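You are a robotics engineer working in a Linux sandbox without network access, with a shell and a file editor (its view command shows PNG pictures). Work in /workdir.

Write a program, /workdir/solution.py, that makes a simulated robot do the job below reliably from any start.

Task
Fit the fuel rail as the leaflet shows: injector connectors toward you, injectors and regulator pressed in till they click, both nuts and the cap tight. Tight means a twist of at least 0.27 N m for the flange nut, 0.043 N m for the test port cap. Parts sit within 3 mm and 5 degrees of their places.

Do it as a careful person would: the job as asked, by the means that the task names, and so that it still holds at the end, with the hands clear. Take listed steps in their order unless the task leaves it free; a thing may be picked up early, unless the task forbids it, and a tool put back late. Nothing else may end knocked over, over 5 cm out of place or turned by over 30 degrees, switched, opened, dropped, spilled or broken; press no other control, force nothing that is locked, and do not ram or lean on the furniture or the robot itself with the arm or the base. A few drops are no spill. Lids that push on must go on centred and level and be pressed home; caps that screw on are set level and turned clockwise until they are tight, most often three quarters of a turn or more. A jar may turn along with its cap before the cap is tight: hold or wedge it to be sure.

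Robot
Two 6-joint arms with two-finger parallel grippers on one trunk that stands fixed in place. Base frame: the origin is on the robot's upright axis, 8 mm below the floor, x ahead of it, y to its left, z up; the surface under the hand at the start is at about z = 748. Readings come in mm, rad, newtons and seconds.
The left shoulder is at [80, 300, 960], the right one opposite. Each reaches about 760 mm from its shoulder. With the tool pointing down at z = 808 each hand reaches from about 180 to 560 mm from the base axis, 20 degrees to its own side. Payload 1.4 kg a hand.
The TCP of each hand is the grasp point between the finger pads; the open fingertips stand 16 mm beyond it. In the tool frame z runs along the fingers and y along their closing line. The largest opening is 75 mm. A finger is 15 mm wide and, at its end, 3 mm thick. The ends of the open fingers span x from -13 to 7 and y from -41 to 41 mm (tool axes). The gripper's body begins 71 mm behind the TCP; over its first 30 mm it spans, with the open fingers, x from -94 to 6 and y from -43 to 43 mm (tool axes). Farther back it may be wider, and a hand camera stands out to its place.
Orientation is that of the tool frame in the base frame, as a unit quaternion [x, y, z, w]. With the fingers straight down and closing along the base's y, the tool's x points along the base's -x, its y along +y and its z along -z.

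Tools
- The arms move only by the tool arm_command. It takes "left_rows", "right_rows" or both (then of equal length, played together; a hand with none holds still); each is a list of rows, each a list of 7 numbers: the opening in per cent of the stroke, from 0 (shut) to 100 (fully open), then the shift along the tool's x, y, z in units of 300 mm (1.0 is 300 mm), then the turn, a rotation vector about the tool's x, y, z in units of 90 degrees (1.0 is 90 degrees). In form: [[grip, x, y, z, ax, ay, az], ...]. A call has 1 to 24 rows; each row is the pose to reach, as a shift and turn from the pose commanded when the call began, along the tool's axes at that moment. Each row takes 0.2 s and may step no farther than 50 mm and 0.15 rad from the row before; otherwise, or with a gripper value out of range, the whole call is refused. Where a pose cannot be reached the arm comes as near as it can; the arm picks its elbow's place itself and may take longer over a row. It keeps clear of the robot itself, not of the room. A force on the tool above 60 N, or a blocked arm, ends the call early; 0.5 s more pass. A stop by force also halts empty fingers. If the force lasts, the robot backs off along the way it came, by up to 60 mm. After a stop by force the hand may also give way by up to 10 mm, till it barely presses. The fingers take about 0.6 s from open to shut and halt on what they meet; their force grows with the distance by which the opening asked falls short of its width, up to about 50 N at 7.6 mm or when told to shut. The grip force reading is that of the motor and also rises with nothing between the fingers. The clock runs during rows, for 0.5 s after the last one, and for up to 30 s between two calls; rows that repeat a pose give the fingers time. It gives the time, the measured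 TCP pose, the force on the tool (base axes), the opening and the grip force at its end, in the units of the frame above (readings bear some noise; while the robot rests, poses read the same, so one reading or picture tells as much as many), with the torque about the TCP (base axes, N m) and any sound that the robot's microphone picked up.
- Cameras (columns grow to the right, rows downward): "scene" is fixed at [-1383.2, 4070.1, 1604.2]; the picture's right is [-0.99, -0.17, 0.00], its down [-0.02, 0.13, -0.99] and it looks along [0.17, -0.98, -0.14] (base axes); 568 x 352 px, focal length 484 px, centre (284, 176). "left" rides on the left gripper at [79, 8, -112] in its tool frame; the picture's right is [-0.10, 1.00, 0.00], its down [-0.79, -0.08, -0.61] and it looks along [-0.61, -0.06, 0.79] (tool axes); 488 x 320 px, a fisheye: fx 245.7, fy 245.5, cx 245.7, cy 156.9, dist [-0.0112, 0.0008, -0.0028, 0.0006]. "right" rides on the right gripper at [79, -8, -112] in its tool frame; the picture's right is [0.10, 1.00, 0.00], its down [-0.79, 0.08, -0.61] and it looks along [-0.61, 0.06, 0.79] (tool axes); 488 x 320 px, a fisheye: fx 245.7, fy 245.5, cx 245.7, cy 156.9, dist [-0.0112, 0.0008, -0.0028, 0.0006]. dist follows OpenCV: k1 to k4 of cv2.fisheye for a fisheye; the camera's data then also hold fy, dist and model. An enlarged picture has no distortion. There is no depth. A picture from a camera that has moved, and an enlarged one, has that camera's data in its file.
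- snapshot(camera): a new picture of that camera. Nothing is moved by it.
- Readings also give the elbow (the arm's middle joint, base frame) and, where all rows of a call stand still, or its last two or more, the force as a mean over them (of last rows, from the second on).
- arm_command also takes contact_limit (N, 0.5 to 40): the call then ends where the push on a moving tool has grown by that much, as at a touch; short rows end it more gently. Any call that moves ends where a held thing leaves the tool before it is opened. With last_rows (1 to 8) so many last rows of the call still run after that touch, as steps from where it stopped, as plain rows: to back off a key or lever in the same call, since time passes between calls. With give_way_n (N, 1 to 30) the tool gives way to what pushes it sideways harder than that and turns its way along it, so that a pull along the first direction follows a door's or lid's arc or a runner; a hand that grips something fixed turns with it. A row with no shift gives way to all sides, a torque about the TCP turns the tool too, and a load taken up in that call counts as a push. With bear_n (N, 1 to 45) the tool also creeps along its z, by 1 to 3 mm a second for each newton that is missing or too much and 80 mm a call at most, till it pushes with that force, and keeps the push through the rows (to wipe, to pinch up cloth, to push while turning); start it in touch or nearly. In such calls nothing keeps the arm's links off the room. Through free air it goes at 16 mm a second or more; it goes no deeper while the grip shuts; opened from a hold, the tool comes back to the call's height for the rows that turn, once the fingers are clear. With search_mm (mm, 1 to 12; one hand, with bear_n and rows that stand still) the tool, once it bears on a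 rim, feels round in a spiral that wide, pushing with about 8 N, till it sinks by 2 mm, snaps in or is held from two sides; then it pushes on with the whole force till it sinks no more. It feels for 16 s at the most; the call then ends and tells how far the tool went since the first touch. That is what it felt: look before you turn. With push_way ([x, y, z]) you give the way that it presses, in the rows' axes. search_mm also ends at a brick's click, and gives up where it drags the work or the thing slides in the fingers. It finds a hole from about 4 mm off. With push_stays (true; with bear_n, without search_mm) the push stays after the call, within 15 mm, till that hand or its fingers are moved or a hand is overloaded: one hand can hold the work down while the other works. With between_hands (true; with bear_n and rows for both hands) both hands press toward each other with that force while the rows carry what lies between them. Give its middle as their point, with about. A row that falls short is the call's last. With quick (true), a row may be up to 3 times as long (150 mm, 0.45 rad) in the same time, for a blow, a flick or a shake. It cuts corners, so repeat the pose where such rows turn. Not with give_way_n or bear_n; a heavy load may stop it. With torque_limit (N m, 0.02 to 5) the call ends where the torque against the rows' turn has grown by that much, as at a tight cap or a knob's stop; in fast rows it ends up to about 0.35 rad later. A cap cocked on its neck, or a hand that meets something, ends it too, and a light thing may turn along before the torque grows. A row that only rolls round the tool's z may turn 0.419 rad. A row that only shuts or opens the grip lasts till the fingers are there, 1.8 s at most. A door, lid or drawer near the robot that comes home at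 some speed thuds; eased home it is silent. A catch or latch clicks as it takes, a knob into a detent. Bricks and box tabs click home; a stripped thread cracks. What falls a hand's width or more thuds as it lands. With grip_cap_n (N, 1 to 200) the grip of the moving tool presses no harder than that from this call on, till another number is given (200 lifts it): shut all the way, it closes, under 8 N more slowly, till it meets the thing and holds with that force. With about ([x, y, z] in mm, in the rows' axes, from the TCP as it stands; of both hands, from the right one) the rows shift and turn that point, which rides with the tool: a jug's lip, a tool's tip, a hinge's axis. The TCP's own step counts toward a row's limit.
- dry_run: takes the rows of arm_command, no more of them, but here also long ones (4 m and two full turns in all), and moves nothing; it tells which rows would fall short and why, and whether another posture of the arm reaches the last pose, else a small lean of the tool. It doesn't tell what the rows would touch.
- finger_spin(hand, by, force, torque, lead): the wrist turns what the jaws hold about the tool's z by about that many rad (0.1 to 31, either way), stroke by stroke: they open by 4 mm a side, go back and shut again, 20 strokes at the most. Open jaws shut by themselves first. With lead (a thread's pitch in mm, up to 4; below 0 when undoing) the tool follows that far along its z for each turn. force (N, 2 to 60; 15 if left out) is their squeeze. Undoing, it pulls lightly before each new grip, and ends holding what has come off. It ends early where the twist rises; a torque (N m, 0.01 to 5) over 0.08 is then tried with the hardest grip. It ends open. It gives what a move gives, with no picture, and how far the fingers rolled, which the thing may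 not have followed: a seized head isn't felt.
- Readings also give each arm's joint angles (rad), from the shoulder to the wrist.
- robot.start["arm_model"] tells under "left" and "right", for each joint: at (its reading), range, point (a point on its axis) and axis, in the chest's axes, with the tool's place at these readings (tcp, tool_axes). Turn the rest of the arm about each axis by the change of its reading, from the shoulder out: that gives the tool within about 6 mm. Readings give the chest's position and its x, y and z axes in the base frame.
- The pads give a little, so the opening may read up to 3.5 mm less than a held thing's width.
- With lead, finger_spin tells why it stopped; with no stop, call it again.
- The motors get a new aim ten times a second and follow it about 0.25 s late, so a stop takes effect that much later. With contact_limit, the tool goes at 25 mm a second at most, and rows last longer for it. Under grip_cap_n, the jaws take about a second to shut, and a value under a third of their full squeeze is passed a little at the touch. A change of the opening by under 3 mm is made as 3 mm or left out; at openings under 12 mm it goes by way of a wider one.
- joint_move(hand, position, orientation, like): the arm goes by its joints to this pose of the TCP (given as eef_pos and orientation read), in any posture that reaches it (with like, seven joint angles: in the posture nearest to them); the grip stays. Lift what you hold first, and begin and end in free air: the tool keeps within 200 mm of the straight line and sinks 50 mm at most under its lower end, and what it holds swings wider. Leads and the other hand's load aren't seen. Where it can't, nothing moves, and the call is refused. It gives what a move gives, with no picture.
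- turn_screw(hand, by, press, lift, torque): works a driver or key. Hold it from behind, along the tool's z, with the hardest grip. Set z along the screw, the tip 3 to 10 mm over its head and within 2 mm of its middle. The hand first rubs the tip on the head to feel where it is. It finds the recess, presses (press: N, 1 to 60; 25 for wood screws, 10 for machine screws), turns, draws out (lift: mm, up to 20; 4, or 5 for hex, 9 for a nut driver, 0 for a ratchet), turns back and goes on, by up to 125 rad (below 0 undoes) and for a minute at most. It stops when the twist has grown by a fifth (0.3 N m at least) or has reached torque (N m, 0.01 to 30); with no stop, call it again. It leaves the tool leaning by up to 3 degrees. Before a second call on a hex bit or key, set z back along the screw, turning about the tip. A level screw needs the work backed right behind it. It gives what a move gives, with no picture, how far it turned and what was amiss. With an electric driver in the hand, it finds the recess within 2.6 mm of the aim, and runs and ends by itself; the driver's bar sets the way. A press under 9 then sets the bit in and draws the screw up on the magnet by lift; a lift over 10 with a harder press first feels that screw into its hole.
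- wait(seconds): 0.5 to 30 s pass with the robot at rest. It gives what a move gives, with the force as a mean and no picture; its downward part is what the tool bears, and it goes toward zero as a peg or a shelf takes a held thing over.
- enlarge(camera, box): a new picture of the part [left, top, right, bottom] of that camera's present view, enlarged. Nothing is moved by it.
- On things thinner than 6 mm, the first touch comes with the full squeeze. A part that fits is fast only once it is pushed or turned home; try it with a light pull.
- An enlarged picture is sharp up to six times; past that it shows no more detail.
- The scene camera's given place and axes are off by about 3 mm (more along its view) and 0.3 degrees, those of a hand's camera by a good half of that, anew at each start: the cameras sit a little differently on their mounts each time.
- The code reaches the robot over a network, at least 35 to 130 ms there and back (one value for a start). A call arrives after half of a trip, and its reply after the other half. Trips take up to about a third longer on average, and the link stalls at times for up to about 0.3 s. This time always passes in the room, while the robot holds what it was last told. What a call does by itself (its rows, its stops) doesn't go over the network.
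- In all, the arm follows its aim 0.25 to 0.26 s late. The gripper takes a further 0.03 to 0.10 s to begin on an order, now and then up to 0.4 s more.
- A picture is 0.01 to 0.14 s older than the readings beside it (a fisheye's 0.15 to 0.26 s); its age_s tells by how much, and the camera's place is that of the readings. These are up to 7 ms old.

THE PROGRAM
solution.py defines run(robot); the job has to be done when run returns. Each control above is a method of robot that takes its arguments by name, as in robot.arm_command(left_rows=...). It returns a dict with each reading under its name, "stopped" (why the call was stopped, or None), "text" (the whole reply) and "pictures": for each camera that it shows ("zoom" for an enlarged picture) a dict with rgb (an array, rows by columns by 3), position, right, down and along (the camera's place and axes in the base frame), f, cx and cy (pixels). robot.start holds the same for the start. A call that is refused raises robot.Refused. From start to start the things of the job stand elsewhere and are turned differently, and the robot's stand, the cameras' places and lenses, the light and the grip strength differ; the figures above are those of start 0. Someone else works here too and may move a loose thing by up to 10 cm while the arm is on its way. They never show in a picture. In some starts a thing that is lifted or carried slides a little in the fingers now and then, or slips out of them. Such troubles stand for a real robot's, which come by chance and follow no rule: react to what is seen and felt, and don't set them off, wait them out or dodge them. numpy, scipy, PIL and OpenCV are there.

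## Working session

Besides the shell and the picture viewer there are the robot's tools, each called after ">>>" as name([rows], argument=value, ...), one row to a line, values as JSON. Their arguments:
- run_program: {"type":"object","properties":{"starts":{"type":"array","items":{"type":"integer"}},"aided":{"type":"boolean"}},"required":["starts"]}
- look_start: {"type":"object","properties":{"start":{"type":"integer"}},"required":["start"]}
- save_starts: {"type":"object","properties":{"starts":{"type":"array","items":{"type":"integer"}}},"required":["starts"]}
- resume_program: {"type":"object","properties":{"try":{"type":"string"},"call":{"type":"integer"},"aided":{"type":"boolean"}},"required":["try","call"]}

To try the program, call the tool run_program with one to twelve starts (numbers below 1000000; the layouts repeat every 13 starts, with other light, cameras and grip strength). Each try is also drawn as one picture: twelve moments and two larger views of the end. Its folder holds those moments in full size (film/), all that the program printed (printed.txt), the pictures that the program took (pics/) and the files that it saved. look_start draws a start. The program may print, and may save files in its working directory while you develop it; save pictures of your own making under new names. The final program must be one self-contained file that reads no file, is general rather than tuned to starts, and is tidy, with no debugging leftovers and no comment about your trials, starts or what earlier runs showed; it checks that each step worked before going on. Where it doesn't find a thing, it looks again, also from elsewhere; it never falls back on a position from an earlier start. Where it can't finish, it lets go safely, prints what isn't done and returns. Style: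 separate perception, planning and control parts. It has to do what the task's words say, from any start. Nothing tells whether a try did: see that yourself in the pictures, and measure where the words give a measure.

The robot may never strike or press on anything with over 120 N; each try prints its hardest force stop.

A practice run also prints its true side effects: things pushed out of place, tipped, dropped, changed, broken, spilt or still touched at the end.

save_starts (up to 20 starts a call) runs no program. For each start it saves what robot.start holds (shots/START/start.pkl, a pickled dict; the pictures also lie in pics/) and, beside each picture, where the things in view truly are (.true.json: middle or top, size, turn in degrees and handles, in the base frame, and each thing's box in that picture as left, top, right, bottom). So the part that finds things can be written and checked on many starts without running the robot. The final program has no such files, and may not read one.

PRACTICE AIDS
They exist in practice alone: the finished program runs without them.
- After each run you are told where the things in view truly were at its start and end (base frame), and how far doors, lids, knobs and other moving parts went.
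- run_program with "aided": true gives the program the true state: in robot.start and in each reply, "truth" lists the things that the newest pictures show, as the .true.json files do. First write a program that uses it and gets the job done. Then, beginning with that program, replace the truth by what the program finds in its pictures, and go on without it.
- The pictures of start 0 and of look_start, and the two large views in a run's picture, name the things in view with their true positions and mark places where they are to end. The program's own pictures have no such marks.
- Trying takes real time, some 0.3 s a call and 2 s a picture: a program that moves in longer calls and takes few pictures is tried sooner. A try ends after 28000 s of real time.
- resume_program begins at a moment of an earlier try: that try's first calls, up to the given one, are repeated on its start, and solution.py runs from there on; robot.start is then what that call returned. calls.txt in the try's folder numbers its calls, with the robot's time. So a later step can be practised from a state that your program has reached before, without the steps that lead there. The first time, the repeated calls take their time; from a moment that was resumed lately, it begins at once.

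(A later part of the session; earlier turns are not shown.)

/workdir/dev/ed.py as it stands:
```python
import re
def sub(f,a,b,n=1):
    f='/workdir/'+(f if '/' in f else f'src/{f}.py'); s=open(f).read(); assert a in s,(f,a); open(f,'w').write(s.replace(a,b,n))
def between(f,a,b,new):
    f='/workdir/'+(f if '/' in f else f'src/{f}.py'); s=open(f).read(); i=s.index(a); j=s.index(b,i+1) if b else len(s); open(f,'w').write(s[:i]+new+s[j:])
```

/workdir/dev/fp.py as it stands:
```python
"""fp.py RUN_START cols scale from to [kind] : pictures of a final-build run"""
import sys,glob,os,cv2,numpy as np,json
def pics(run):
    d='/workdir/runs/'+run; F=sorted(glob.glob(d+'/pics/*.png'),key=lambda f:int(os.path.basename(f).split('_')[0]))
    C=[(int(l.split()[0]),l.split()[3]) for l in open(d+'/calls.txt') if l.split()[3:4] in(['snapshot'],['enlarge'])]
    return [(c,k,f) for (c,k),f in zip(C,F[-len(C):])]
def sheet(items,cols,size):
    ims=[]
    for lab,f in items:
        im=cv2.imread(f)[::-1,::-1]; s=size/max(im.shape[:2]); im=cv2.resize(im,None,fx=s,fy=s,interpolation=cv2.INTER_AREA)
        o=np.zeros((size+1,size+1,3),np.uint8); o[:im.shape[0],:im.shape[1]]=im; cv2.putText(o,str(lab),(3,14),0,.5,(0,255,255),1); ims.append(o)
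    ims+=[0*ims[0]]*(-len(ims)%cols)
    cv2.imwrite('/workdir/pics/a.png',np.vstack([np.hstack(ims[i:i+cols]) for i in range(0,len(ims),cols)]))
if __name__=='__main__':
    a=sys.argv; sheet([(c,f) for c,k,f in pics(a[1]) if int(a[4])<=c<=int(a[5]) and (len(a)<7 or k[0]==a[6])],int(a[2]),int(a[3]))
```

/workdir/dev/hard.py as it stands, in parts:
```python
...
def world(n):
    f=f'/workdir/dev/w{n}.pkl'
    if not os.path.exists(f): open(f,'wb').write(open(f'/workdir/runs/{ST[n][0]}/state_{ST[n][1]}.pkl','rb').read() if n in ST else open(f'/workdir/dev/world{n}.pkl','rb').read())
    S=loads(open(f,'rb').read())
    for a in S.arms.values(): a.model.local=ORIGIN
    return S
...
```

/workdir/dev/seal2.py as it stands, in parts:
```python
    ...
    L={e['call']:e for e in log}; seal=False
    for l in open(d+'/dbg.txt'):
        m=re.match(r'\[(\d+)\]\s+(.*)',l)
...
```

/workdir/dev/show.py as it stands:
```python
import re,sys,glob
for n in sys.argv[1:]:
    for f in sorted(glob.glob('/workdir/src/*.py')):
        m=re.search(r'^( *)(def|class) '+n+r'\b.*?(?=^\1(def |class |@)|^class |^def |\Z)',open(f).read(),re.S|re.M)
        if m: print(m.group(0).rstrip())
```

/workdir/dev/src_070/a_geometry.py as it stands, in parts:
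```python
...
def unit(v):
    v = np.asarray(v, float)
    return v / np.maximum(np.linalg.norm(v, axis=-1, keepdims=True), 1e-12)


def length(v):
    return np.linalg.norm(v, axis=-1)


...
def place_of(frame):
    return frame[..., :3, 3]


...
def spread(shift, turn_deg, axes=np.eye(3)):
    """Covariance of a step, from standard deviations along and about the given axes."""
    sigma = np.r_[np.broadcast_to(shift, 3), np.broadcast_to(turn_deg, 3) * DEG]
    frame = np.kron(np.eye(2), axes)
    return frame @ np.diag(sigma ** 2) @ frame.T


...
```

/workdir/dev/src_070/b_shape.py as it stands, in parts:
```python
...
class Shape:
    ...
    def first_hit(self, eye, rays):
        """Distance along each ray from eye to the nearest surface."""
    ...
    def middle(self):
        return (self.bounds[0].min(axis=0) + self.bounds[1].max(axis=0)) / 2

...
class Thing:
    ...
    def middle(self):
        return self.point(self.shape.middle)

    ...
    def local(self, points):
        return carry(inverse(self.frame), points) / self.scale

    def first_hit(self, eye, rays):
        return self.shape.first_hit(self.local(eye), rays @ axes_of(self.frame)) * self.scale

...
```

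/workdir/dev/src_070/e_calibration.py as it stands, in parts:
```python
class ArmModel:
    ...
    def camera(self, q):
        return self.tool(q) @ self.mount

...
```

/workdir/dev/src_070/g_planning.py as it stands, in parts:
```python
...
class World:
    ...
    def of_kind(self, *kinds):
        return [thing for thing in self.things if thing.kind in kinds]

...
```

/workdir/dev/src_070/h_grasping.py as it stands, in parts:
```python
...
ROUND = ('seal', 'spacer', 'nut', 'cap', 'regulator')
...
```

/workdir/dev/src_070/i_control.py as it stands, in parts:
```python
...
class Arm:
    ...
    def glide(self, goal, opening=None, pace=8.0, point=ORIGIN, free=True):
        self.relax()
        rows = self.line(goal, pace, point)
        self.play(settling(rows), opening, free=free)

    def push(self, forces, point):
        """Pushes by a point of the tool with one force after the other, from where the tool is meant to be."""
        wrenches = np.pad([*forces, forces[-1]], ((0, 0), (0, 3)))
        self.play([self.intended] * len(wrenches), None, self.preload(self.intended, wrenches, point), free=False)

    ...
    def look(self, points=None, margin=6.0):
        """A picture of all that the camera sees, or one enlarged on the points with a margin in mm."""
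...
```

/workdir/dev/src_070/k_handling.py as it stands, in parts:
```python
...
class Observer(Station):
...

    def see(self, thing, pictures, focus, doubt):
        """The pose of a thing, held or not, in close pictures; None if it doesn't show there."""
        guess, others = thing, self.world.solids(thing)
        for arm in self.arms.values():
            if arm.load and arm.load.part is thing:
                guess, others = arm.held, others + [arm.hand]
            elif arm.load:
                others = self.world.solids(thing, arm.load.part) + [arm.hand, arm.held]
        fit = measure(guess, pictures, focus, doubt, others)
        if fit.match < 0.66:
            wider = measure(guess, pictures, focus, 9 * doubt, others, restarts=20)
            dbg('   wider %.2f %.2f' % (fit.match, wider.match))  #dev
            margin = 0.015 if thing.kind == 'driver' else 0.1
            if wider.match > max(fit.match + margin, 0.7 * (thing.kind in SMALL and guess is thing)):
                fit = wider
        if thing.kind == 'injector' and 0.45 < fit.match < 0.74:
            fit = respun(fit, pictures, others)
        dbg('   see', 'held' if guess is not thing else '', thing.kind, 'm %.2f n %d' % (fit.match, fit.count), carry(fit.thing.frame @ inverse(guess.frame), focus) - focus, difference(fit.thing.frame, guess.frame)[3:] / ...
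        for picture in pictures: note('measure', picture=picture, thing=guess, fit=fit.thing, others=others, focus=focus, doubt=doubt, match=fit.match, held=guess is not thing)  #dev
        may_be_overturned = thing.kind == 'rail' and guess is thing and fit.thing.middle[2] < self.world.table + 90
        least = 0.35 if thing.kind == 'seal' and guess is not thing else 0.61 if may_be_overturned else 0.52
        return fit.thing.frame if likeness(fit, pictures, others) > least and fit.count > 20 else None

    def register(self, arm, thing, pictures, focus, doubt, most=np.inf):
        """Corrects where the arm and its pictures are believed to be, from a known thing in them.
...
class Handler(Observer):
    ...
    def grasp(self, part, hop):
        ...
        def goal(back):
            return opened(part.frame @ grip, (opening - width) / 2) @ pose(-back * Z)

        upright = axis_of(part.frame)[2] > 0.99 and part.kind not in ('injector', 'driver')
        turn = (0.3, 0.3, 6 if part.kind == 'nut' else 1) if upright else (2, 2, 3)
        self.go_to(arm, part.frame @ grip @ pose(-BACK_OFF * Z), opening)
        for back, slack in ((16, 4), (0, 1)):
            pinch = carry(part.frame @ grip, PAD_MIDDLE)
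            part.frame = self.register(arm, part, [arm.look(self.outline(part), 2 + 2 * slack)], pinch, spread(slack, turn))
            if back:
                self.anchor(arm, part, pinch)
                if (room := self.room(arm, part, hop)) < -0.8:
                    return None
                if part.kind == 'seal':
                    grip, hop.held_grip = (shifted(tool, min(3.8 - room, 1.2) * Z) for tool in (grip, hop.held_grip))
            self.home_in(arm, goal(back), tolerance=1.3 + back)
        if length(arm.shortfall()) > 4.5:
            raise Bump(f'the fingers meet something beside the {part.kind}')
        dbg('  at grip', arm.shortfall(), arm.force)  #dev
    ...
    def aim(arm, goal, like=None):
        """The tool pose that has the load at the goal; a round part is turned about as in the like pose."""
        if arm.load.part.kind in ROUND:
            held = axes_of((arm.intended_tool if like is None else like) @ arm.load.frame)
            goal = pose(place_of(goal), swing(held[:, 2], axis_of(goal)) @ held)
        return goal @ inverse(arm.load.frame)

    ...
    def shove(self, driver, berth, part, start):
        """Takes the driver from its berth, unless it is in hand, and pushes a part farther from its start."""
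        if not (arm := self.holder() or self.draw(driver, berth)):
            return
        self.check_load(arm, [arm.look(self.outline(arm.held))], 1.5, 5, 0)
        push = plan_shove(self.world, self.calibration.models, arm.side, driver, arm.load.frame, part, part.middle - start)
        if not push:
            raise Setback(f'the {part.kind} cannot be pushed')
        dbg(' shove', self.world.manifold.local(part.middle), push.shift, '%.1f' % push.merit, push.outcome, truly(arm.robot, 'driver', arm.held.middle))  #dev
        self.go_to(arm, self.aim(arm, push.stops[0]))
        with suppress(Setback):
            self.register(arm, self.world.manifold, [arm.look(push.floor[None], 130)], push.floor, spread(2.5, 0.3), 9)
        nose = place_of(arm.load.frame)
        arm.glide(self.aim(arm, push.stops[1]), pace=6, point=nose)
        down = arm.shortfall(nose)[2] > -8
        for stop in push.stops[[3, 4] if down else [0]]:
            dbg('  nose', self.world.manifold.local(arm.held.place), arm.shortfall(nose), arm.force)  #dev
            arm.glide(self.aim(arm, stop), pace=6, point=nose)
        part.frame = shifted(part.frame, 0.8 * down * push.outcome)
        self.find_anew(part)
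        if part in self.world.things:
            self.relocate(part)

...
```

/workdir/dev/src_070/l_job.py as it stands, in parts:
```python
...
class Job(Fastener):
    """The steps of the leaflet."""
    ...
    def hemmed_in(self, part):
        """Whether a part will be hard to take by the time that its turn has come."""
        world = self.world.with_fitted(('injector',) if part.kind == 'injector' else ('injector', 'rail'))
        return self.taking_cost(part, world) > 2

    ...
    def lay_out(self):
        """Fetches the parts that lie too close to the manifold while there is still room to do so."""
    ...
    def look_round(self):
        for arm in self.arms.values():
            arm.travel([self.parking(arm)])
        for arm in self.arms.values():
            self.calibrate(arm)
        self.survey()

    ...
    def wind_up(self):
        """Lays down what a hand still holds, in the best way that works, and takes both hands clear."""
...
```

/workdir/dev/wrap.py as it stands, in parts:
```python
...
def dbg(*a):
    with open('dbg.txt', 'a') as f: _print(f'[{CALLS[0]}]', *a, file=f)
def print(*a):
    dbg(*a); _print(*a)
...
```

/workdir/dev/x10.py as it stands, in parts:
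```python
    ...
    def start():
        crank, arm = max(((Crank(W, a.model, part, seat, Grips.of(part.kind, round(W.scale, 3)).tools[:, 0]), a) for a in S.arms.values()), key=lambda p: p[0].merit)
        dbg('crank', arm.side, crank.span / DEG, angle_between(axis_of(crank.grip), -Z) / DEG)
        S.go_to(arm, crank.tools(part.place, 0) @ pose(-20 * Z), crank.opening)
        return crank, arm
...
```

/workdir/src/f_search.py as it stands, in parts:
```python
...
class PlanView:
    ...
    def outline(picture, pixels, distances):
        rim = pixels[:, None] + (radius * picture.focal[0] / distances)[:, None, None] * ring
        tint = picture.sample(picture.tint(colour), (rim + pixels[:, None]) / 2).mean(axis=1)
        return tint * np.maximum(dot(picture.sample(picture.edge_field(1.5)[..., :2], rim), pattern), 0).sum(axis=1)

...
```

```bash
cd /workdir && grep -H -E " shove|SETBACK.*(regulator|left the tool)" runs/05[5-9]*/dbg.txt runs/06*/dbg.txt | sed 's#runs/##; s#/dbg.txt##' | cut -c1-170 | tail -70; echo; grep -H "plan regulator" runs/05[89]*/dbg.txt runs/06*/dbg.txt | sed 's#runs/##; s#/dbg.txt##'| cut -c1-200 | tail -60
```

```text
062_start130:[387]  shove [175.95 199.71  10.81] [-18.13   8.45   0.  ] 1.7 [-17.47  26.81   0.  ] None
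062_start130:[414]  shove [171.06 197.75  10.81] [20.  0.  0.] 3.1 [31.05 -7.76  0.  ] None
062_start130:[434]  shove [176.23 199.45  10.85] [-18.13   8.45   0.  ] 1.3 [-16.67  27.32   0.  ] None
062_start130:[460]  shove [171.3  198.2   10.82] [20.  0.  0.] 3.7 [ 29.27 -12.94   0.  ] None
062_start130:[637] SETBACK the right arm was stopped: stopped in row 6 (right hand): the held thing left the tool; the commanded pose is now the measured one 
062_start131:[180]  shove [139.97  61.11  15.25] [23.29 86.93  0.  ] 3.3 [20.45 61.7   0.  ] None
062_start131:[279] SETBACK the right arm was stopped: stopped in row 9 (right hand): the held thing left the tool; the commanded pose is now the measured one 
062_start133:[744] SETBACK the right arm was stopped: stopped in row 8 (right hand): the held thing left the tool; the commanded pose is now the measured one 
064_start134:[194]  shove [138.5    4.02  16.17] [  -0. -240.    0.] 4.1 [  1.45 -64.98   0.  ] None
064_start134:[217]  shove [147.79 -37.7   13.75] [  29.52 -167.42    0.  ] 4.0 [ 12.18 -63.85   0.  ] None
064_start134:[235]  shove [161.38 -74.54  10.85] [ -13.07 -149.43    0.  ] 4.2 [ 14.34 -63.4    0.  ] None
064_start134:[254]  shove [ 159.73 -110.45   10.82] [ -10.46 -119.54    0.  ] 4.9 [-11.22 -64.03   0.  ] None
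064_start134:[274]  shove [ 149.78 -170.37   10.64] [ -5.23 -59.77   0.  ] 5.0 [  3.66 -64.9    0.  ] None
064_start134:[605] SETBACK the left arm was stopped: stopped in row 6 (left hand): the held thing left the tool; the commanded pose is now the measured one 
064_start134:[910] SETBACK the left arm was stopped: stopped in row 2 (left hand): the held thing left the tool; the commanded pose is now the measured one 
064_start135:[178]  shove [148.3   85.01  10.86] [  24.4  -278.93    0.  ] 3.3 [ 14.45 -63.37   0.  ] None
064_start135:[205]  shove [153.51  25.06  10.84] [  20.05 -229.12    0.  ] 3.8 [ 12.39 -63.81   0.  ] None
064_start135:[227]  shove [154.19 -25.36  11.02] [  16.56 -189.28    0.  ] 4.9 [  2.75 -64.94   0.  ] None
064_start135:[248]  shove [152.63 -88.78  10.99] [  37.62 -103.37    0.  ] 4.8 [ 14.44 -63.38   0.  ] None
064_start135:[269]  shove [ 158.1  -145.87   10.76] [ -6.97 -79.7    0.  ] 5.0 [ -8.99 -64.38   0.  ] None
064_start135:[289]  shove [ 145.55 -211.03   10.82] [ -6.84 -18.79   0.  ] 5.1 [ -7.7  -31.06   0.  ] None
064_start135:[310]  shove [ 138.01 -243.74   10.94] [-39.85  -3.49   0.  ] 5.1 [-52.    -0.01   0.  ] None
064_start135:[1182] SETBACK the right arm was stopped: stopped in row 7 (right hand): the held thing left the tool; the commanded pose is now the measured one 
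064_start135:[1715] SETBACK the regulator is not between the fingers 
064_start136:[215] SETBACK the left arm was stopped: stopped in row 13 (left hand): the held thing left the tool; the commanded pose is now the measured one 
064_start136:[254] SETBACK the left arm was stopped: stopped in row 6 (left hand): the held thing left the tool; the commanded pose is now the measured one 
064_start137:[156] SETBACK the regulator is not where it was 
064_start137:[166] SETBACK the regulator is not where it was 
064_start137:[183] SETBACK the regulator is not where it was 
064_start137:[204]  shove [ 154.62 -134.19   21.19] [ 10.42 -59.09   0.  ] 5.0 [  9.71 -64.27   0.  ] None
064_start137:[225]  shove [ 195.21 -176.09   21.28] [-32.14 -38.3    0.  ] 5.0 [-39.48 -47.8    0.  ] None
064_start137:[244]  shove [ 157.4  -134.73   21.2 ] [ 29.58 -63.44   0.  ] 4.8 [ 22.34 -61.04   0.  ] None
064_start137:[264]  shove [ 209.32 -166.36   21.2 ] [-27.36 -75.18   0.  ] 5.1 [-15.65 -63.09   0.  ] None
064_start138:[150]  shove [148.06  -2.51  13.86] [  16.56 -189.28    0.  ] 4.9 [ 13.05 -63.68   0.  ] None
064_start138:[173]  shove [168.09 -59.63  10.86] [  -9.59 -109.58    0.  ] 4.6 [ -4.42 -64.85   0.  ] None
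064_start138:[193]  shove [ 169.21 -107.28   10.76] [ 18.12 -67.61   0.  ] 5.1 [ 18.57 -62.29   0.  ] None
064_start139:[465] SETBACK the left arm was stopped: stopped in row 8 (left hand): the held thing left the tool; the commanded pose is now the measured one 
064_start140:[1133] SETBACK the right arm was stopped: stopped in row 4 (right hand): the held thing left the tool; the commanded pose is now the measured one 
064_start141:[319] SETBACK the right arm was stopped: stopped in row 4 (right hand): the held thing left the tool; the commanded pose is now the measured one 
064_start142:[922]  shove [-169.94 -286.75   15.46] [ 0. 80.  0.] 2.4 [-6.49 64.68  0.  ] None
064_start142:[946]  shove [-159.66 -234.78   18.5 ] [ 5.21 29.54  0.  ] 5.6 [ 6.42 41.51  0.  ] None
064_start142:[982]  shove [-155.55 -234.17   14.64] [ 5.21 29.54  0.  ] 5.7 [ 7.4  41.34  0.  ] None
064_start142:[1007]  shove [-166.97 -259.87   16.12] [20.52 56.38  0.  ] 5.6 [23.42 60.63  0.  ] None
065_start136:[157] SETBACK the left arm was stopped: stopped in row 4 (left hand): the held thing left the tool; the commanded pose is now the measured one 
066_start143:[176]  shove [146.41  93.81  14.21] [15.63 88.63  0.  ] 3.7 [ 6.7  64.65  0.  ] None
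066_start143:[199]  shove [153.73 140.28  13.82] [ 5.23 59.77  0.  ] 4.3 [ 9.99 64.23  0.  ] None
066_start143:[223]  shove [157.73 172.12  13.62] [20.  0.  0.] 0.7 [ 26.1  -18.52   0.  ] None
066_start143:[247]  shove [163.02 163.86  10.92] [20.  0.  0.] 0.6 [ 24.48 -20.61   0.  ] None
066_start143:[267]  shove [166.09 158.66  10.98] [ 5.18 19.32  0.  ] 4.5 [ 5.51 31.52  0.  ] None
066_start143:[287]  shove [167.34 168.94  10.93] [ 5.18 19.32  0.  ] 4.4 [ 5.85 31.46  0.  ] None
066_start143:[309]  shove [169.98 178.5   10.82] [ 5.18 19.32  0.  ] 4.1 [ 5.87 31.46  0.  ] None
066_start143:[329]  shove [175.78 178.31  10.89] [20.  0.  0.] 3.3 [ 27.44 -16.46   0.  ] None
066_start143:[349]  shove [186.59 164.99  10.87] [-17.32  10.     0.  ] 2.7 [-16.25  27.56   0.  ] None
066_start143:[367]  shove [182.86 177.55  10.84] [20.  0.  0.] 1.9 [ 27.56 -16.27   0.  ] None
066_start143:[388]  shove [187.71 174.52  10.85] [-17.32  10.     0.  ] 1.9 [-13.86  28.84   0.  ] None
066_start143:[406]  shove [190.15 178.96  10.86] [20.  0.  0.] 2.6 [30.87 -8.43  0.  ] None
066_start144:[544] SETBACK the right arm was stopped: stopped in row 7 (right hand): the held thing left the tool; the commanded pose is now the measured one 
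066_start146:[252] SETBACK the left arm was stopped: stopped in row 5 (left hand): the held thing left the tool; the commanded pose is now the measured one 
066_start146:[639] SETBACK the right arm was stopped: stopped in row 11 (right hand): the held thing left the tool; the commanded pose is now the measured one 
066_start147:[181]  shove [137.21   0.76  16.89] [  19.17 -219.16    0.  ] 3.6 [ -0.01 -65.     0.  ] None
066_start147:[205]  shove [137.67 -58.4   16.9 ] [  -0. -170.    0.] 3.9 [  0.66 -65.     0.  ] None
066_start147:[225]  shove [ 144.59 -104.07   14.41] [  -0. -150.    0.] 4.4 [  1.77 -64.98   0.  ] None
066_start147:[245]  shove [ 150.44 -146.01   13.58] [ 10.42 -59.09   0.  ] 4.8 [ 21.88 -61.21   0.  ] None
066_start147:[1424] SETBACK the right arm was stopped: stopped in row 12 (right hand): the held thing left the tool; the commanded pose is now the measured one 
066_start148:[184]  shove [149.74  60.75  10.76] [  0. 190.   0.] 3.6 [-19.1   62.13   0.  ] None
066_start148:[208]  shove [148.94  89.    10.94] [ 6.97 79.7   0.  ] 2.1 [-17.48  62.61   0.  ] None
066_start148:[227]  shove [150.46 127.08  11.05] [-8.72 99.62  0.  ] 3.1 [-23.63  60.55   0.  ] None
066_start151:[233]  shove [146.45  -6.93  14.42] [  16.56 -189.28    0.  ] 4.7 [  8.85 -64.4    0.  ] None
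066_start151:[255]  shove [162.13 -57.7   10.81] [  19.1  -108.33    0.  ] 4.9 [ 25.72 -59.69   0.  ] None
067_start146:[639] SETBACK the right arm was stopped: stopped in row 11 (right hand): the held thing left the tool; the commanded pose is now the measured one 

061_start120:[1129]  plan regulator 1.17 Rw34@0,35(9/0>9/0)
061_start121:[1275]  plan regulator 3.74 Rw40@2,26(31/31>90/0)
061_start121:[1311]  plan regulator 1.38 Rw34@1,36(29/0>29/0)
061_start122:[1358]  plan regulator 3.29 Rw40@2,26(44/6>44/0)
061_start122:[1362]  plan regulator 2.04 Rw34@0,39(21/7>66/0)
061_start122:[1376]  plan regulator 1.77 Rw40@-1,24(26/13>49/0)
061_start122:[1406]  plan regulator 1.41 Rw34@1,36(30/0>29/0)
061_start123:[1201]  plan regulator 5.11 Rw13@0,2(29/29>14/0)ly368,-21 Rw34@1,38(30/0>59/0)
061_start123:[1218]  plan regulator 1.76 Rw34@1,38(30/0>59/0)
061_start124:[146]  plan regulator 2.19 Rw40@0,29(54/54>36/7)
061_start124:[157]  plan regulator inf 
061_start124:[1328]  plan regulator 2.88 Lw34@0,38(42/18>90/0)
062_start125:[1238]  plan regulator 1.23 Rw34@0,36(19/0>20/0)
062_start126:[1089]  plan regulator 1.97 Rw40@2,25(44/1>29/0)
062_start127:[1098]  plan regulator 2.57 Rw34@0,38(48/48>80/0)
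062_start128:[1157]  plan regulator 5.30 Rw13@0,2(42/42>0/0)ly416,-93 Rw34@1,38(30/0>59/0)
062_start128:[1173]  plan regulator 1.79 Rw34@0,38(29/0>59/0)
062_start129:[1157]  plan regulator 1.99 Rw34@1,37(30/7>59/0)
062_start130:[1554]  plan regulator 1.90 Rw34@0,37(20/1>70/0)
062_start131:[1215]  plan regulator 5.10 Rw13@2,2(33/13>45/0)ly272,-158 Rw34@1,37(30/0>59/0)
062_start131:[1224]  plan regulator 4.22 Rw13@8,0(39/15>50/0)ly393,-490 Rw34@0,38(9/0>80/0)
062_start131:[1230]  plan regulator 1.88 Rw34@0,38(9/0>80/0)
062_start132:[1124]  plan regulator 4.54 Rw40@2,29(29/25>14/0)ly355,20 Rw34@0,38(9/0>80/0)
062_start132:[1141]  plan regulator 1.89 Rw34@0,38(9/1>80/0)
064_start134:[1353]  plan regulator 5.45 Rw34@0,38(41/40>10/0)ly391,-13 Rw34@1,37(30/0>59/0)
064_start134:[1372]  plan regulator 1.77 Rw34@0,37(29/0>59/0)
064_start135:[130]  plan regulator 3.39 Rw40@2,25(45/13>29/0)
064_start135:[141]  plan regulator 2.47 Rw40@-6,21(47/13>28/0)
064_start135:[1705]  plan regulator 1.41 Rw34@0,36(29/0>29/0)
064_start135:[1719]  plan regulator 1.42 Rw34@1,36(30/0>29/0)
064_start136:[127]  plan regulator 1.36 Rw34@-2,37(27/9>26/0)
064_start136:[1322]  plan regulator 1.25 Rw34@0,36(19/0>19/0)
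064_start137:[150]  plan regulator 2.18 Rw40@-1,27(54/54>38/4)
064_start137:[161]  plan regulator 1.30 Rw34@-2,35(40/0>3/0)
064_start137:[171]  plan regulator 2.16 Rw34@0,38(60/60>33/5)
064_start137:[174]  plan regulator 2.23 Rw40@-1,29(49/49>44/4)
064_start137:[177]  plan regulator 1.30 Rw34@-2,36(40/1>3/0)
064_start137:[1305]  plan regulator 4.12 Rw34@0,35(45/35>9/0)up526,-288 Rw34@1,36(29/0>29/0)
064_start137:[1335]  plan regulator 1.39 Rw34@1,36(29/0>29/0)
064_start138:[1203]  plan regulator 1.19 Rw34@0,35(9/0>9/0)
064_start139:[1316]  plan regulator 2.38 Rw40@3,27(42/0>59/0)
064_start140:[1121]  plan regulator 2.65 Rw34@0,38(49/49>90/0)
064_start140:[1193]  plan regulator 1.78 Rw34@1,37(31/14>50/0)
064_start142:[1458]  plan regulator 1.93 Rw34@1,37(30/4>59/0)
066_start143:[1449]  plan regulator 1.96 Rw34@0,37(22/8>70/0)
066_start144:[1194]  plan regulator 4.75 Rw13@0,3(14/3>14/0)ly272,-170 Rw34@1,37(30/0>59/0)
066_start144:[1213]  plan regulator 1.72 Rw34@1,37(30/0>59/0)
066_start145:[1086]  plan regulator 4.50 Rw40@2,29(33/30>14/0)ly392,-204 Rw34@1,38(30/0>59/0)
066_start145:[1104]  plan regulator 1.76 Rw34@1,38(29/0>59/0)
066_start147:[1410]  plan regulator 5.50 Rw40@2,27(37/34>15/0)ly393,-119 Rw34@1,37(30/0>59/0)
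066_start147:[1429]  plan regulator 2.40 Rw34@0,38(37/36>80/0)
066_start148:[138]  plan regulator 3.56 Rw40@2,25(48/23>29/0)
066_start148:[1284]  plan regulator 1.41 Rw34@0,36(29/0>29/0)
066_start149:[129]  plan regulator 1.38 Rw34@-2,37(24/11>29/0)
066_start149:[1154]  plan regulator 1.25 Rw34@0,36(19/0>19/0)
066_start150:[143]  plan regulator 2.08 Rw13@0,3(39/38>7/7)
066_start150:[156]  plan regulator 2.07 Rw13@-1,2(39/38>6/6)
066_start150:[1143]  plan regulator 4.30 Rw40@1,29(21/15>14/0)ly404,-82 Rw34@1,37(30/0>59/0)
066_start150:[1159]  plan regulator 1.78 Rw34@0,37(30/0>59/0)
066_start151:[1286]  plan regulator 1.18 Rw34@0,35(9/0>9/0)
```

```bash
cd /workdir && python3 dev/fp.py 074_start171 4 300 1269 1292 && cp pics/a.png pics/b171.png && python3 dev/fp.py 074_start163 5 260 161 204 && cp pics/a.png pics/b163.png
```

```text
(no output)
```

View /workdir/pics/b171.png

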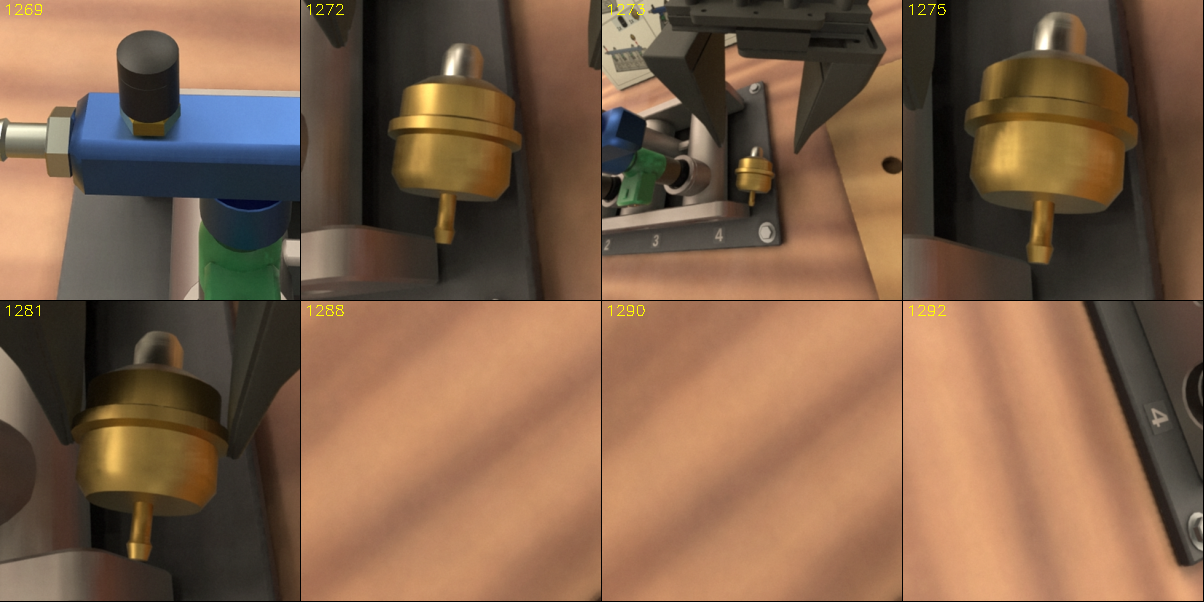

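View /workdir/pics/b163.png

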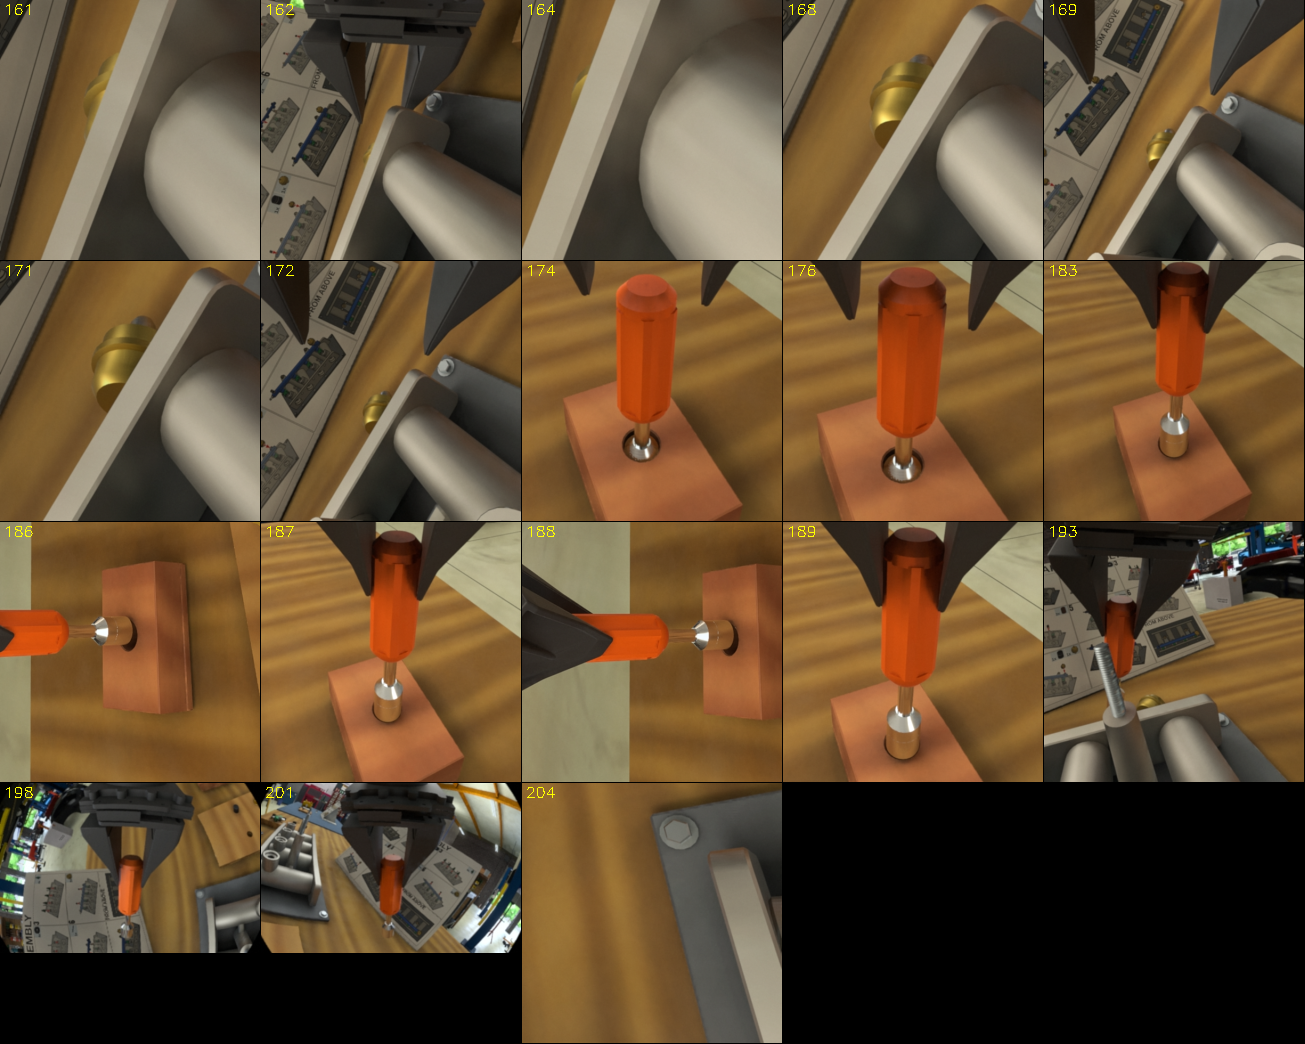

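```bash
cd /workdir && grep -n -i -E "def .*(hid|visib|sight|shown|occl|block)" src/*.py; python3 dev/show.py view clear_view plan_view likeness measure 2>/dev/null; ls dev/x*.py; cat dev/x6.py | head -70; cat dev/build.py
```

```text
src/b_shape.py:68:    def block(self, low, high):
src/c_things.py:196:def block_shape(half, top, holes, bore=6.7):
src/d_vision.py:108:    def unhidden(self):
src/e_calibration.py:85:    def sight(self, side, q, pictures):
src/f_search.py:62:def load_of(block):
src/j_survey.py:76:    def sight_manifold(self, arm):
src/j_survey.py:143:        def shown(picture):
src/k_handling.py:179:    def sight(self, arm, berth, viewers, spin_deg=2):
    def view(self, points, distances, earlier=(), steepness=0.0, arms=None):
        """Takes the best placed arm to where its camera sees the points, and returns that arm."""
        options = []
        for arm in arms or self.arms.values():
            router = self.router(arm, idle_gone=True)
            if found := plan_view(router, arm.intended, points, distances, earlier, steepness, bool(arm.load)):
                options.append((found[1] - 0.4 * self.is_parked(arm), arm, found[0]))
        if not options:
            raise Setback('there is no view of that place')
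        _, arm, q = max(options, key=lambda option: option[0])
        self.go(arm, q)
        return arm
def plan_view(router, start, points, distances, earlier=(), steepness=0.0, loaded=False):
    """Joint readings from which the camera sees most of the points, unlike the earlier camera poses.

    A loaded hand looks past its load.  Returns the readings with their merit, or None.
    """
    model, target = router.model, points.mean(axis=0)
    cameras = camera_poses(target, distances, *(((0.28,), (-0.45, 0.45)) if loaded else ((0.2, 0.36), (0.0,))))
    q, margin = model.solve(cameras @ inverse(model.mount))
    rows = np.flatnonzero((margin > 2 * JOINT_MARGIN) & (np.abs(q[:, 0]) < 1.3))
    if not len(rows):
        return None
    cameras, q = cameras[rows], q[rows]
    eyes, members = np.unique(np.round(place_of(cameras)), axis=0, return_inverse=True)
    seen = np.ones((len(eyes), len(points)), bool)
    for eye, row in zip(eyes, seen):
        for thing in router.things:
            if length(np.cross(thing.middle - eye, unit(target - eye))) < length(thing.size) / 2 + 60:
                row &= thing.first_hit(eye, unit(points - eye)) > length(points - eye) - 1
    local = (points - place_of(cameras)[:, None]) @ axes_of(cameras)
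    sideways, upward = np.arctan2(local[..., 0], local[..., 2]), -np.arctan2(local[..., 1], local[..., 2])
    framed = (np.abs(sideways) < 0.85) & (upward < 0.6) & ((upward > 0.05) | (np.abs(sideways) < 0.2) & (upward > -0.2))
    shown = (seen[members.ravel()] & framed).mean(axis=1)
    sight = unit(target - place_of(cameras))
    merit = 2 * shown - travel_length(start, q) / 2500 - length(target - place_of(cameras)) / 900
    merit = merit - steepness * sight[:, 2]
    if len(earlier):
        earlier = np.array(earlier)
        parallax = angle_between(sight[:, None], target - place_of(earlier)).min(axis=1)
        twist = angle_between(axis_of(cameras, 0)[:, None], axis_of(earlier, 0)).min(axis=1)
        merit = merit + 1.5 * np.minimum(parallax, 0.7) + 0.3 * np.minimum(twist, 0.7)
    order = np.argsort(-merit)
    order = order[shown[order] > 0.25]
    for chunk in np.array_split(order, len(order) // 60 + 1):
        free = chunk[router.gaps(q[chunk]) > 18] if len(chunk) else chunk
        if len(free):
            return q[free[0]], merit[free[0]]
    return None
def likeness(fit, pictures, others):
    """The match of a fit's edges, lessened where the pictures lack the thing's colour."""
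    if fit.thing.kind not in COLOURS:
        return fit.match
    colour, points = COLOURS[fit.thing.kind]
    points = fit.thing.point(points)
    tints = np.concatenate([picture.sample(picture.tint(colour), picture.project(points))[picture.sees(points, others)]
                            for picture in pictures])
    return fit.match * min(1, (tints.sum() + 1) / (0.7 * len(tints) + 1))
def measure(thing, pictures, focus, doubt, others, restarts=0, trust=0.1):
    """Fits a thing to close pictures, also from some restarts at random poses.

    doubt is the covariance of its pose at the point focus; trust is what the pictures count
    against it, given that the errors of neighbouring edges go together.
    """
    per_mm = np.mean([picture.focal[0] / length(focus - picture.eye) for picture in pictures])
    others = [other for other in others if any(in_the_way(other, picture.eye, focus, 110) for picture in pictures)]
    span = 2.5 * np.sqrt(np.diag(doubt)[:3].max())
    doubt = spread_at(doubt, thing.place - focus)
    blurs = np.maximum(per_mm * np.array([2.0, 1.4, 1.0, 0.7, 0.45, 0.3, 0.2, 0.15]), 1)
    yaws = np.array((0, 20, -20) if thing.kind == 'nut' and doubt[5, 5] > (10 * DEG) ** 2 else (0,)) * DEG
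    steps = np.random.default_rng(0).multivariate_normal(np.zeros(6), doubt, restarts // 2)
    starts = []
    for frame in [*(thing.frame @ pose(axes=rot(2, yaws))), *(nudged(thing.frame, step) for step in (*steps, *-steps))]:
        slid = [thing.at(frame)]
        for picture in (pictures[0], pictures[-1])[:len(pictures)]:
            slid += slide_onto_edges(slid[len(slid) > 1], picture, span, others, keep=1 if restarts else 3)
        starts += slid[-1:] if restarts else slid
    slack = [0.001 if length(picture.eye - pictures[0].eye) < 5 else 0.15 for picture in pictures]
    fits = [fit_edges(start, pictures, doubt * np.sqrt(trust), others, blurs[0 if restarts else 2:6], thing.frame, slack)
            for start in starts]
    fits = [fit_edges(fit.thing, pictures, doubt * trust, others, blurs[5:], thing.frame, slack) for fit in fits]
    strays = [difference(fit.thing.frame, thing.frame) for fit in fits]
    merits = [fit.match * min(1, fit.count / 40) - 0.008 * stray @ np.linalg.solve(doubt, stray)
              for fit, stray in zip(fits, strays)]
    return fits[int(np.argmax(merits))]
dev/x1.py
dev/x10.py
dev/x11.py
dev/x12.py
dev/x13.py
dev/x14.py
dev/x15.py
dev/x2.py
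dev/x3.py
dev/x4.py
dev/x5.py
dev/x6.py
dev/x7.py
dev/x8.py
dev/x9.py
dev/xc.py

def experiment(robot, S):
    def mark(label):
        a = min(S.arms.values(), key=lambda a: bool(a.load)); a.grip(a.asked); checkpoint(S, label)
    if S is None:
        S = Job(robot); S.look_round(); mark('surveyed')
    else: upgrade(S)
    if not S.fitted: S.lay_out(); mark('laid')
    for kind in KINDS:
        if not S.free_seats(kind): continue
        ok = S.fit_all(kind); mark(kind)
        if not ok: break
    S.wind_up(); print('UNDONE', S.undone())
    if S.fitted:
        a = S.view(S.world.manifold.point(LANDMARKS) + 90 * Z, (340, 420)); a.look(S.world.manifold.point(LANDMARKS) + 60 * Z, 30); S.park(a)
KINDS = list(SEATS)
"""build.py [final] [exp=dev/x.py] [state=RUN:CALL,RUN:CALL...]"""
import sys,glob,re,base64,zlib,pickle
a=dict((x.split('=')+[1])[:2] for x in sys.argv[1:])
parts=[open(f).read().strip('\n') for f in sorted(glob.glob('/workdir/src/[a-z]_*.py'))]
s='\n\n\n'.join(parts)+'\n'
if 'final' in a:
    s=''.join(l for l in s.splitlines(True) if not l.rstrip().endswith('#dev'))
else:
    if '\ndef run(' not in s: s+='def run(robot): pass\n'
    s+=open('/workdir/dev/wrap.py').read()
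    if 'exp' in a: s+=''.join(open(f).read() for f in a['exp'].split(','))
    for st in a.get('state','').split(',') if 'state' in a else []:
        r,c=st.split(':'); f=glob.glob(f'/workdir/runs/{r}*/state_{c}.pkl')[0]; b=open(f,'rb').read()
        s+=f'\nSTATES.append(({c},{base64.b64encode(zlib.compress(b))!r}))\n'
compile(s,'solution.py','exec'); open('/workdir/solution.py','w').write(s); print(len(s.splitlines()),'lines')
```

```bash
cd /workdir && awk '/^\[1[4-8][0-9]\]/' runs/064_start137/dbg.txt | cut -c1-170; echo; awk '/^\[1[4-7][0-9]\]/' runs/061_start124/dbg.txt | cut -c1-170 | head -40; echo;  awk '/^\[1[4-6][0-9]\]/' runs/066_start150/dbg.txt | cut -c1-170 | head -30
```

```text
[142]   at grip [-2.18 -0.11 -2.27] [-4.4  0.8  0.7]
[143]   gripped 20.4 20.6 [0.47 0.27 0.3 ] [-9.96  1.56  2.22]
[145]    wider 0.30 0.73
[145]    see held injector m 0.73 n 359 [-1.16 -0.03  1.99] [ 0.28 -1.09 -6.34]
[148]   lowered [-0.55 -0.07 -0.83] [-3.7  0.9  4.4]
[150] FETCH regulator [ 159.14 -134.04   21.19]
[150]   snatch right 0.4 w40 21.0
[150]  plan regulator 2.18 Rw40@-1,27(54/54>38/4)
[153]    see  regulator m 0.81 n 104 [-1.25 -1.02 -5.44] [ 0.01 -0.27  0.56]
[154]    see  manifold m 0.86 n 282 [1.6  0.16 4.46] [ 0.04 -0.03 -0.05]
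[154]   room 0.3 0.06157392636836448 [-0.35  0.86  5.45]
[156]    wider 0.24 0.24
[156]    see  regulator m 0.24 n 116 [0.14 0.01 0.27] [ 0.61  1.57 -0.19]
[156] SETBACK the regulator is not where it was 
[160]    wider 0.63 0.63
[160]    see  regulator m 0.63 n 292 [ 1.58 -0.73 -4.03] [-0.02 -0.03 -0.01]
[161]    see  manifold m 0.83 n 291 [ 0.04 -0.12  4.43] [-0.05  0.04 -0.04]
[161] FETCH regulator [ 157.34 -133.94   21.19]
[161]   snatch right -0.7 w34 34.0
[161]  plan regulator 1.30 Rw34@-2,35(40/0>3/0)
[163]    see  regulator m 0.78 n 62 [-0.92 -1.76 -3.66] [0.01 0.01 0.16]
[164]    see  manifold m 0.75 n 375 [1.91 1.1  3.29] [0.02 0.04 0.21]
[164]   room 1.2 0.08456964212246249 [-0.99  0.66  3.66]
[166]    wider 0.00 0.00
[166]    see  regulator m 0.00 n 0 [ 0.  0. -0.] [0. 0. 0.]
[166] SETBACK the regulator is not where it was 
[170]    see  regulator m 0.78 n 86 [-0.36 -0.35 -2.71] [ 0.61 -0.01  0.72]
[171]    see  manifold m 0.78 n 583 [1.01 0.07 2.93] [ 0.13 -0.02  0.11]
[171] FETCH regulator [ 154.07 -134.92   21.19]
[171]   snatch right -0.4 w34 33.0
[171]  plan regulator 2.16 Rw34@0,38(60/60>33/5)
[173]    wider 0.00 0.66
[173]    see  regulator m 0.66 n 58 [ 7.9  -1.65 -0.52] [-0.14 -2.09  1.26]
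[174]    see  manifold m 0.86 n 178 [-0.29  0.32 -1.37] [-0.08  0.01 -0.03]
[174]   room 2.9 -0.003972426277340446 [ 0.29 -0.32  0.25]
[174]   snatch right 1.7 w40 17.0
[174]  plan regulator 2.23 Rw40@-1,29(49/49>44/4)
[176]    see  regulator m 0.83 n 123 [-3.96  1.86 -5.43] [-0.1   1.35 -1.17]
[177]    wider 0.63 0.86
[177]    see  manifold m 0.86 n 370 [ 3.48 -4.02  5.43] [-0.12 -0.25 -0.3 ]
[177]   room -0.9 0.0795503377577586 [0.48 2.16 5.45]
[177]   snatch right -0.7 w34 34.0
[177]  plan regulator 1.30 Rw34@-2,36(40/1>3/0)
[180]    see  regulator m 0.84 n 27 [-1.33 -1.52 -4.51] [-0.02  0.49 -0.35]
[181]    see  manifold m 0.78 n 336 [1.83 1.33 3.85] [-0.08  0.1   0.18]
[181]   room 2.6 0.08313996913795109 [-0.5   0.2   4.56]
[183]    wider 0.00 0.45
[183]    see  regulator m 0.45 n 64 [0.65 0.7  3.01] [ 0.07 -0.86 -0.7 ]
[183] SETBACK the regulator is not where it was 
[187]    see  regulator m 0.84 n 75 [-1.55  0.15 -4.22] [0.4  0.13 0.4 ]
[188]    see  manifold m 0.79 n 580 [2.57 0.13 4.4 ] [ 0.06 -0.14  0.3 ]
[188]  plan driver 1.12 R(25/0>25/0)

[141]    wider 0.25 0.69
[141]    see held injector m 0.69 n 388 [-1.17 -0.54  2.03] [ 1.69 -1.23 -8.29]
[141]  plan injector 1.26 Lw22@0,19(37/6>37/2)
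[144]   lowered [ 1.09 -0.74 -1.57] [-0.3 -0.3  4.1]
[146] FETCH regulator [ 157.37 -134.62   21.19]
[146]   snatch right 0.1 w40 22.0
[146]  plan regulator 2.19 Rw40@0,29(54/54>36/7)
[149]    see  regulator m 0.84 n 89 [-2.57  0.35 -4.67] [-0.17 -0.27  0.14]
[150]    see  manifold m 0.82 n 381 [ 2.1  -1.35  4.75] [-0.09 -0.06 -0.1 ]
[150]   room 0.3 0.07873927980367909 [0.47 1.   4.68]
[152]    wider 0.16 0.32
[152]    see  regulator m 0.32 n 137 [1.58 0.23 2.83] [1.61 1.38 0.46]
[152] SETBACK the regulator is not where it was 
[156]    wider 0.59 0.61
[156]    see  regulator m 0.59 n 270 [ 1.24 -1.08 -4.63] [-0.07  0.37 -0.25]
[157]    see  manifold m 0.79 n 349 [-0.62  0.25  6.59] [-0.16 -0.11  0.06]
[157] FETCH regulator [ 155.87 -133.3    21.19]
[157]   snatch right -3.6 w40 21.0
[157]   snatch right -8.5 w34 34.0
[157]   snatch right -55.5 w13 10.0
[157]   snatch left -285.4 w34 20.0
[157]  plan regulator inf 
[157] SETBACK there is no way to bring the regulator to its place 
[159]    wider 0.63 0.64
[159]    see  regulator m 0.63 n 275 [ 0.38 -0.28 -5.63] [ 0.25 -0.24  0.39]
[160]    see  manifold m 0.83 n 374 [ 1.22 -0.87  6.48] [-0.25 -0.07  0.  ]
[160]  plan driver 1.12 R(25/0>25/0)
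[162]    wider 0.56 0.59
[162]    see  driver m 0.59 n 316 [-6.12  2.05  7.74] [-1.52 -1.82 -2.54]
[162]   room 9.0 0.5913918655784869 [0. 0. 0.]
[164]    wider 0.58 0.63
[164]    see  driver m 0.63 n 356 [ 1.15  0.51 -0.19] [-0.69  0.01  6.17]
[166]   at grip [ 0.25 -0.25  0.07] [ 2.9 -1.6 -0.9]
[167]   gripped 24.4 24.7 [-0.4   0.53 -0.98] [-1.08  0.44  0.98]
[170]    see  stand m 0.78 n 248 [ 2.2  -1.78 -0.2 ] [-0.09  0.08  0.07]
[173]    wider 0.52 0.64
[173]    see  stand m 0.64 n 336 [  2.74 -11.82   1.46] [-1.6   0.37 -0.22]
[174]    see  stand m 0.77 n 240 [ 0.06 -0.08  0.04] [-0.03  0.04  0.05]
[175]    wider 0.33 0.54
[175]    see  stand m 0.54 n 222 [-0.33  1.02 -0.37] [-0.99  0.17 -0.01]

[141]   lowered [-1.88  0.62 -1.46] [0.  0.2 0.8]
[143] FETCH regulator [184.72 -98.69  19.31]
[143]   snatch right 0.0 w13 9.0
[143]  plan regulator 2.08 Rw13@0,3(39/38>7/7)
[147]    see  regulator m 0.74 n 512 [ 1.62  1.51 -4.52] [-0.05 -0.03 -0.26]
[147]   room 3.4 0.03807343461499329 [-1.62 -1.51  4.54]
[149]    see  regulator m 0.73 n 561 [-0.79 -0.66 -0.45] [-0.13  0.14 -0.09]
[152]   at grip [-1.9  -0.3  -1.62] [-1.5 -1.3  1.5]
[154]   gripped 11.8 11.7 [-0.21 -0.55 -0.13] [0.44 0.46 1.7 ]
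[156]    wider 0.26 0.75
[156]    see held regulator m 0.75 n 532 [ 1.57  1.69 -1.35] [-7.06 -1.03 13.5 ]
[156]  plan regulator 2.07 Rw13@-1,2(39/38>6/6)
[159]   lowered [ 1.43  0.29 -0.54] [ 4.  -0.5  4.9]
[162] CHECKPOINT 162 laid cpu 100
[162]  plan seal 1.60 L(24/0>25/0)
[165]    see  seal m 0.81 n 325 [ 1.6   0.58 -2.08] [-0.04  0.02  0.  ]
[165]   room 4.0 0.596131000119081 [-1.6  -0.58  2.09]
[167]    see  seal m 0.80 n 396 [ 0.25  0.55 -0.41] [-0.08 -0.   -0.01]
```

```bash
cd /workdir && cp -r src dev/src_074 && python3 - <<'E'
exec(open('/workdir/dev/ed.py').read())
sub('k_handling','''            part.frame = self.register(arm, part, [arm.look(self.outline(part), 2 + 2 * slack)], pinch, spread(slack, turn))
            if back:
''','''            if back or not self.hidden(arm, part):
                pictures = [arm.look(self.outline(part), 2 + 2 * slack)]
                part.frame = self.register(arm, part, pictures, pinch, spread(slack, turn))
            if back:
''')
sub('k_handling','''    def see(self, thing, pictures, focus, doubt):''','''    def hidden(self, arm, part):
        """Whether the manifold hides most of a part from the arm's camera."""
        rays = self.outline(part) - place_of(arm.camera)
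        dbg('  hidden %.2f' % (self.world.manifold.first_hit(place_of(arm.camera), unit(rays)) < length(rays)).mean())  #dev
        return (self.world.manifold.first_hit(place_of(arm.camera), unit(rays)) < length(rays) - 15).mean() > 0.7

    def see(self, thing, pictures, focus, doubt):''')
sub('k_handling','''        nose = place_of(arm.load.frame)
        arm.glide(self.aim(arm, push.stops[1]), pace=6, point=nose)''','''        nose, pace = place_of(arm.load.frame), 1.5 if part.kind in ROUND else 6
        arm.glide(self.aim(arm, push.stops[1]), pace=pace, point=nose)''')
sub('k_handling','''arm.glide(self.aim(arm, stop), pace=6, point=nose)''','''arm.glide(self.aim(arm, stop), pace=pace, point=nose)''')
sub('k_handling','''and pushes a part farther from its start."""''','''and pushes a part farther from its start.

        A round part is pushed slowly, so that it doesn't roll on.
        """''')
open('/workdir/dev/x16.py','w').write('''
def experiment(robot, S):
    S = Job(robot); S.look_round(); S.lay_out(); S.wind_up()
    for p in S.world.of_kind('regulator'): print('REG', p.middle.round(), S.world.manifold.local(p.middle).round(), S.hemmed_in(p))
''')
E
python3 dev/show.py first_hit; python3 dev/build.py exp=dev/x16.py
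```

```text
    def first_hit(self, eye, rays):
        """Distance along each ray from eye to the nearest surface."""
        nearest = np.full(len(rays), np.inf)
        if len(self.cones):
            origin, axis = self.cones[:, :3], self.cones[:, 3:6]
            r0, z0, r1, z1 = self.cones[:, 6:].T
            middle = origin + axis * (z0 + z1)[:, None] / 2 - eye
            bound = np.maximum(r0, r1) ** 2 + (z1 - z0) ** 2 / 4
            ray, cone = np.nonzero(dot(middle, middle) - (rays @ middle.T) ** 2 < bound)
            start = (eye - origin)[cone]
            height, climb = dot(start, axis[cone]), dot(rays[ray], axis[cone])
            slope = ((r1 - r0) / (z1 - z0))[cone]
            radius = r0[cone] + slope * (height - z0[cone])
            a = 1 - climb ** 2 * (1 + slope ** 2)
            b = dot(start, rays[ray]) - climb * (height + slope * radius)
            c = dot(start, start) - height ** 2 - radius ** 2
            root = b * b - a * c
            a = np.where(np.abs(a) < 1e-12, 1e-12, a)
            for sign in (-1, 1):
                t = (-b + sign * np.sqrt(np.abs(root))) / a
                z = height + t * climb
                hit = (root > 0) & (t > 0) & ((z - z0[cone]) * (z - z1[cone]) <= 0)
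                np.minimum.at(nearest, ray[hit], t[hit])
        for planes in self.hulls:
            rate = rays @ planes[:, :3].T
            t = -(planes[:, :3] @ eye + planes[:, 3]) / np.where(np.abs(rate) < 1e-9, 1e-9, rate)
            enter = np.where(rate < -1e-9, t, 0).max(axis=1)
            leave = np.where(rate < -1e-9, np.inf, t).min(axis=1)
            nearest = np.where((enter < leave) & (enter > 0), np.minimum(nearest, enter), nearest)
        return nearest
4005 lines
```

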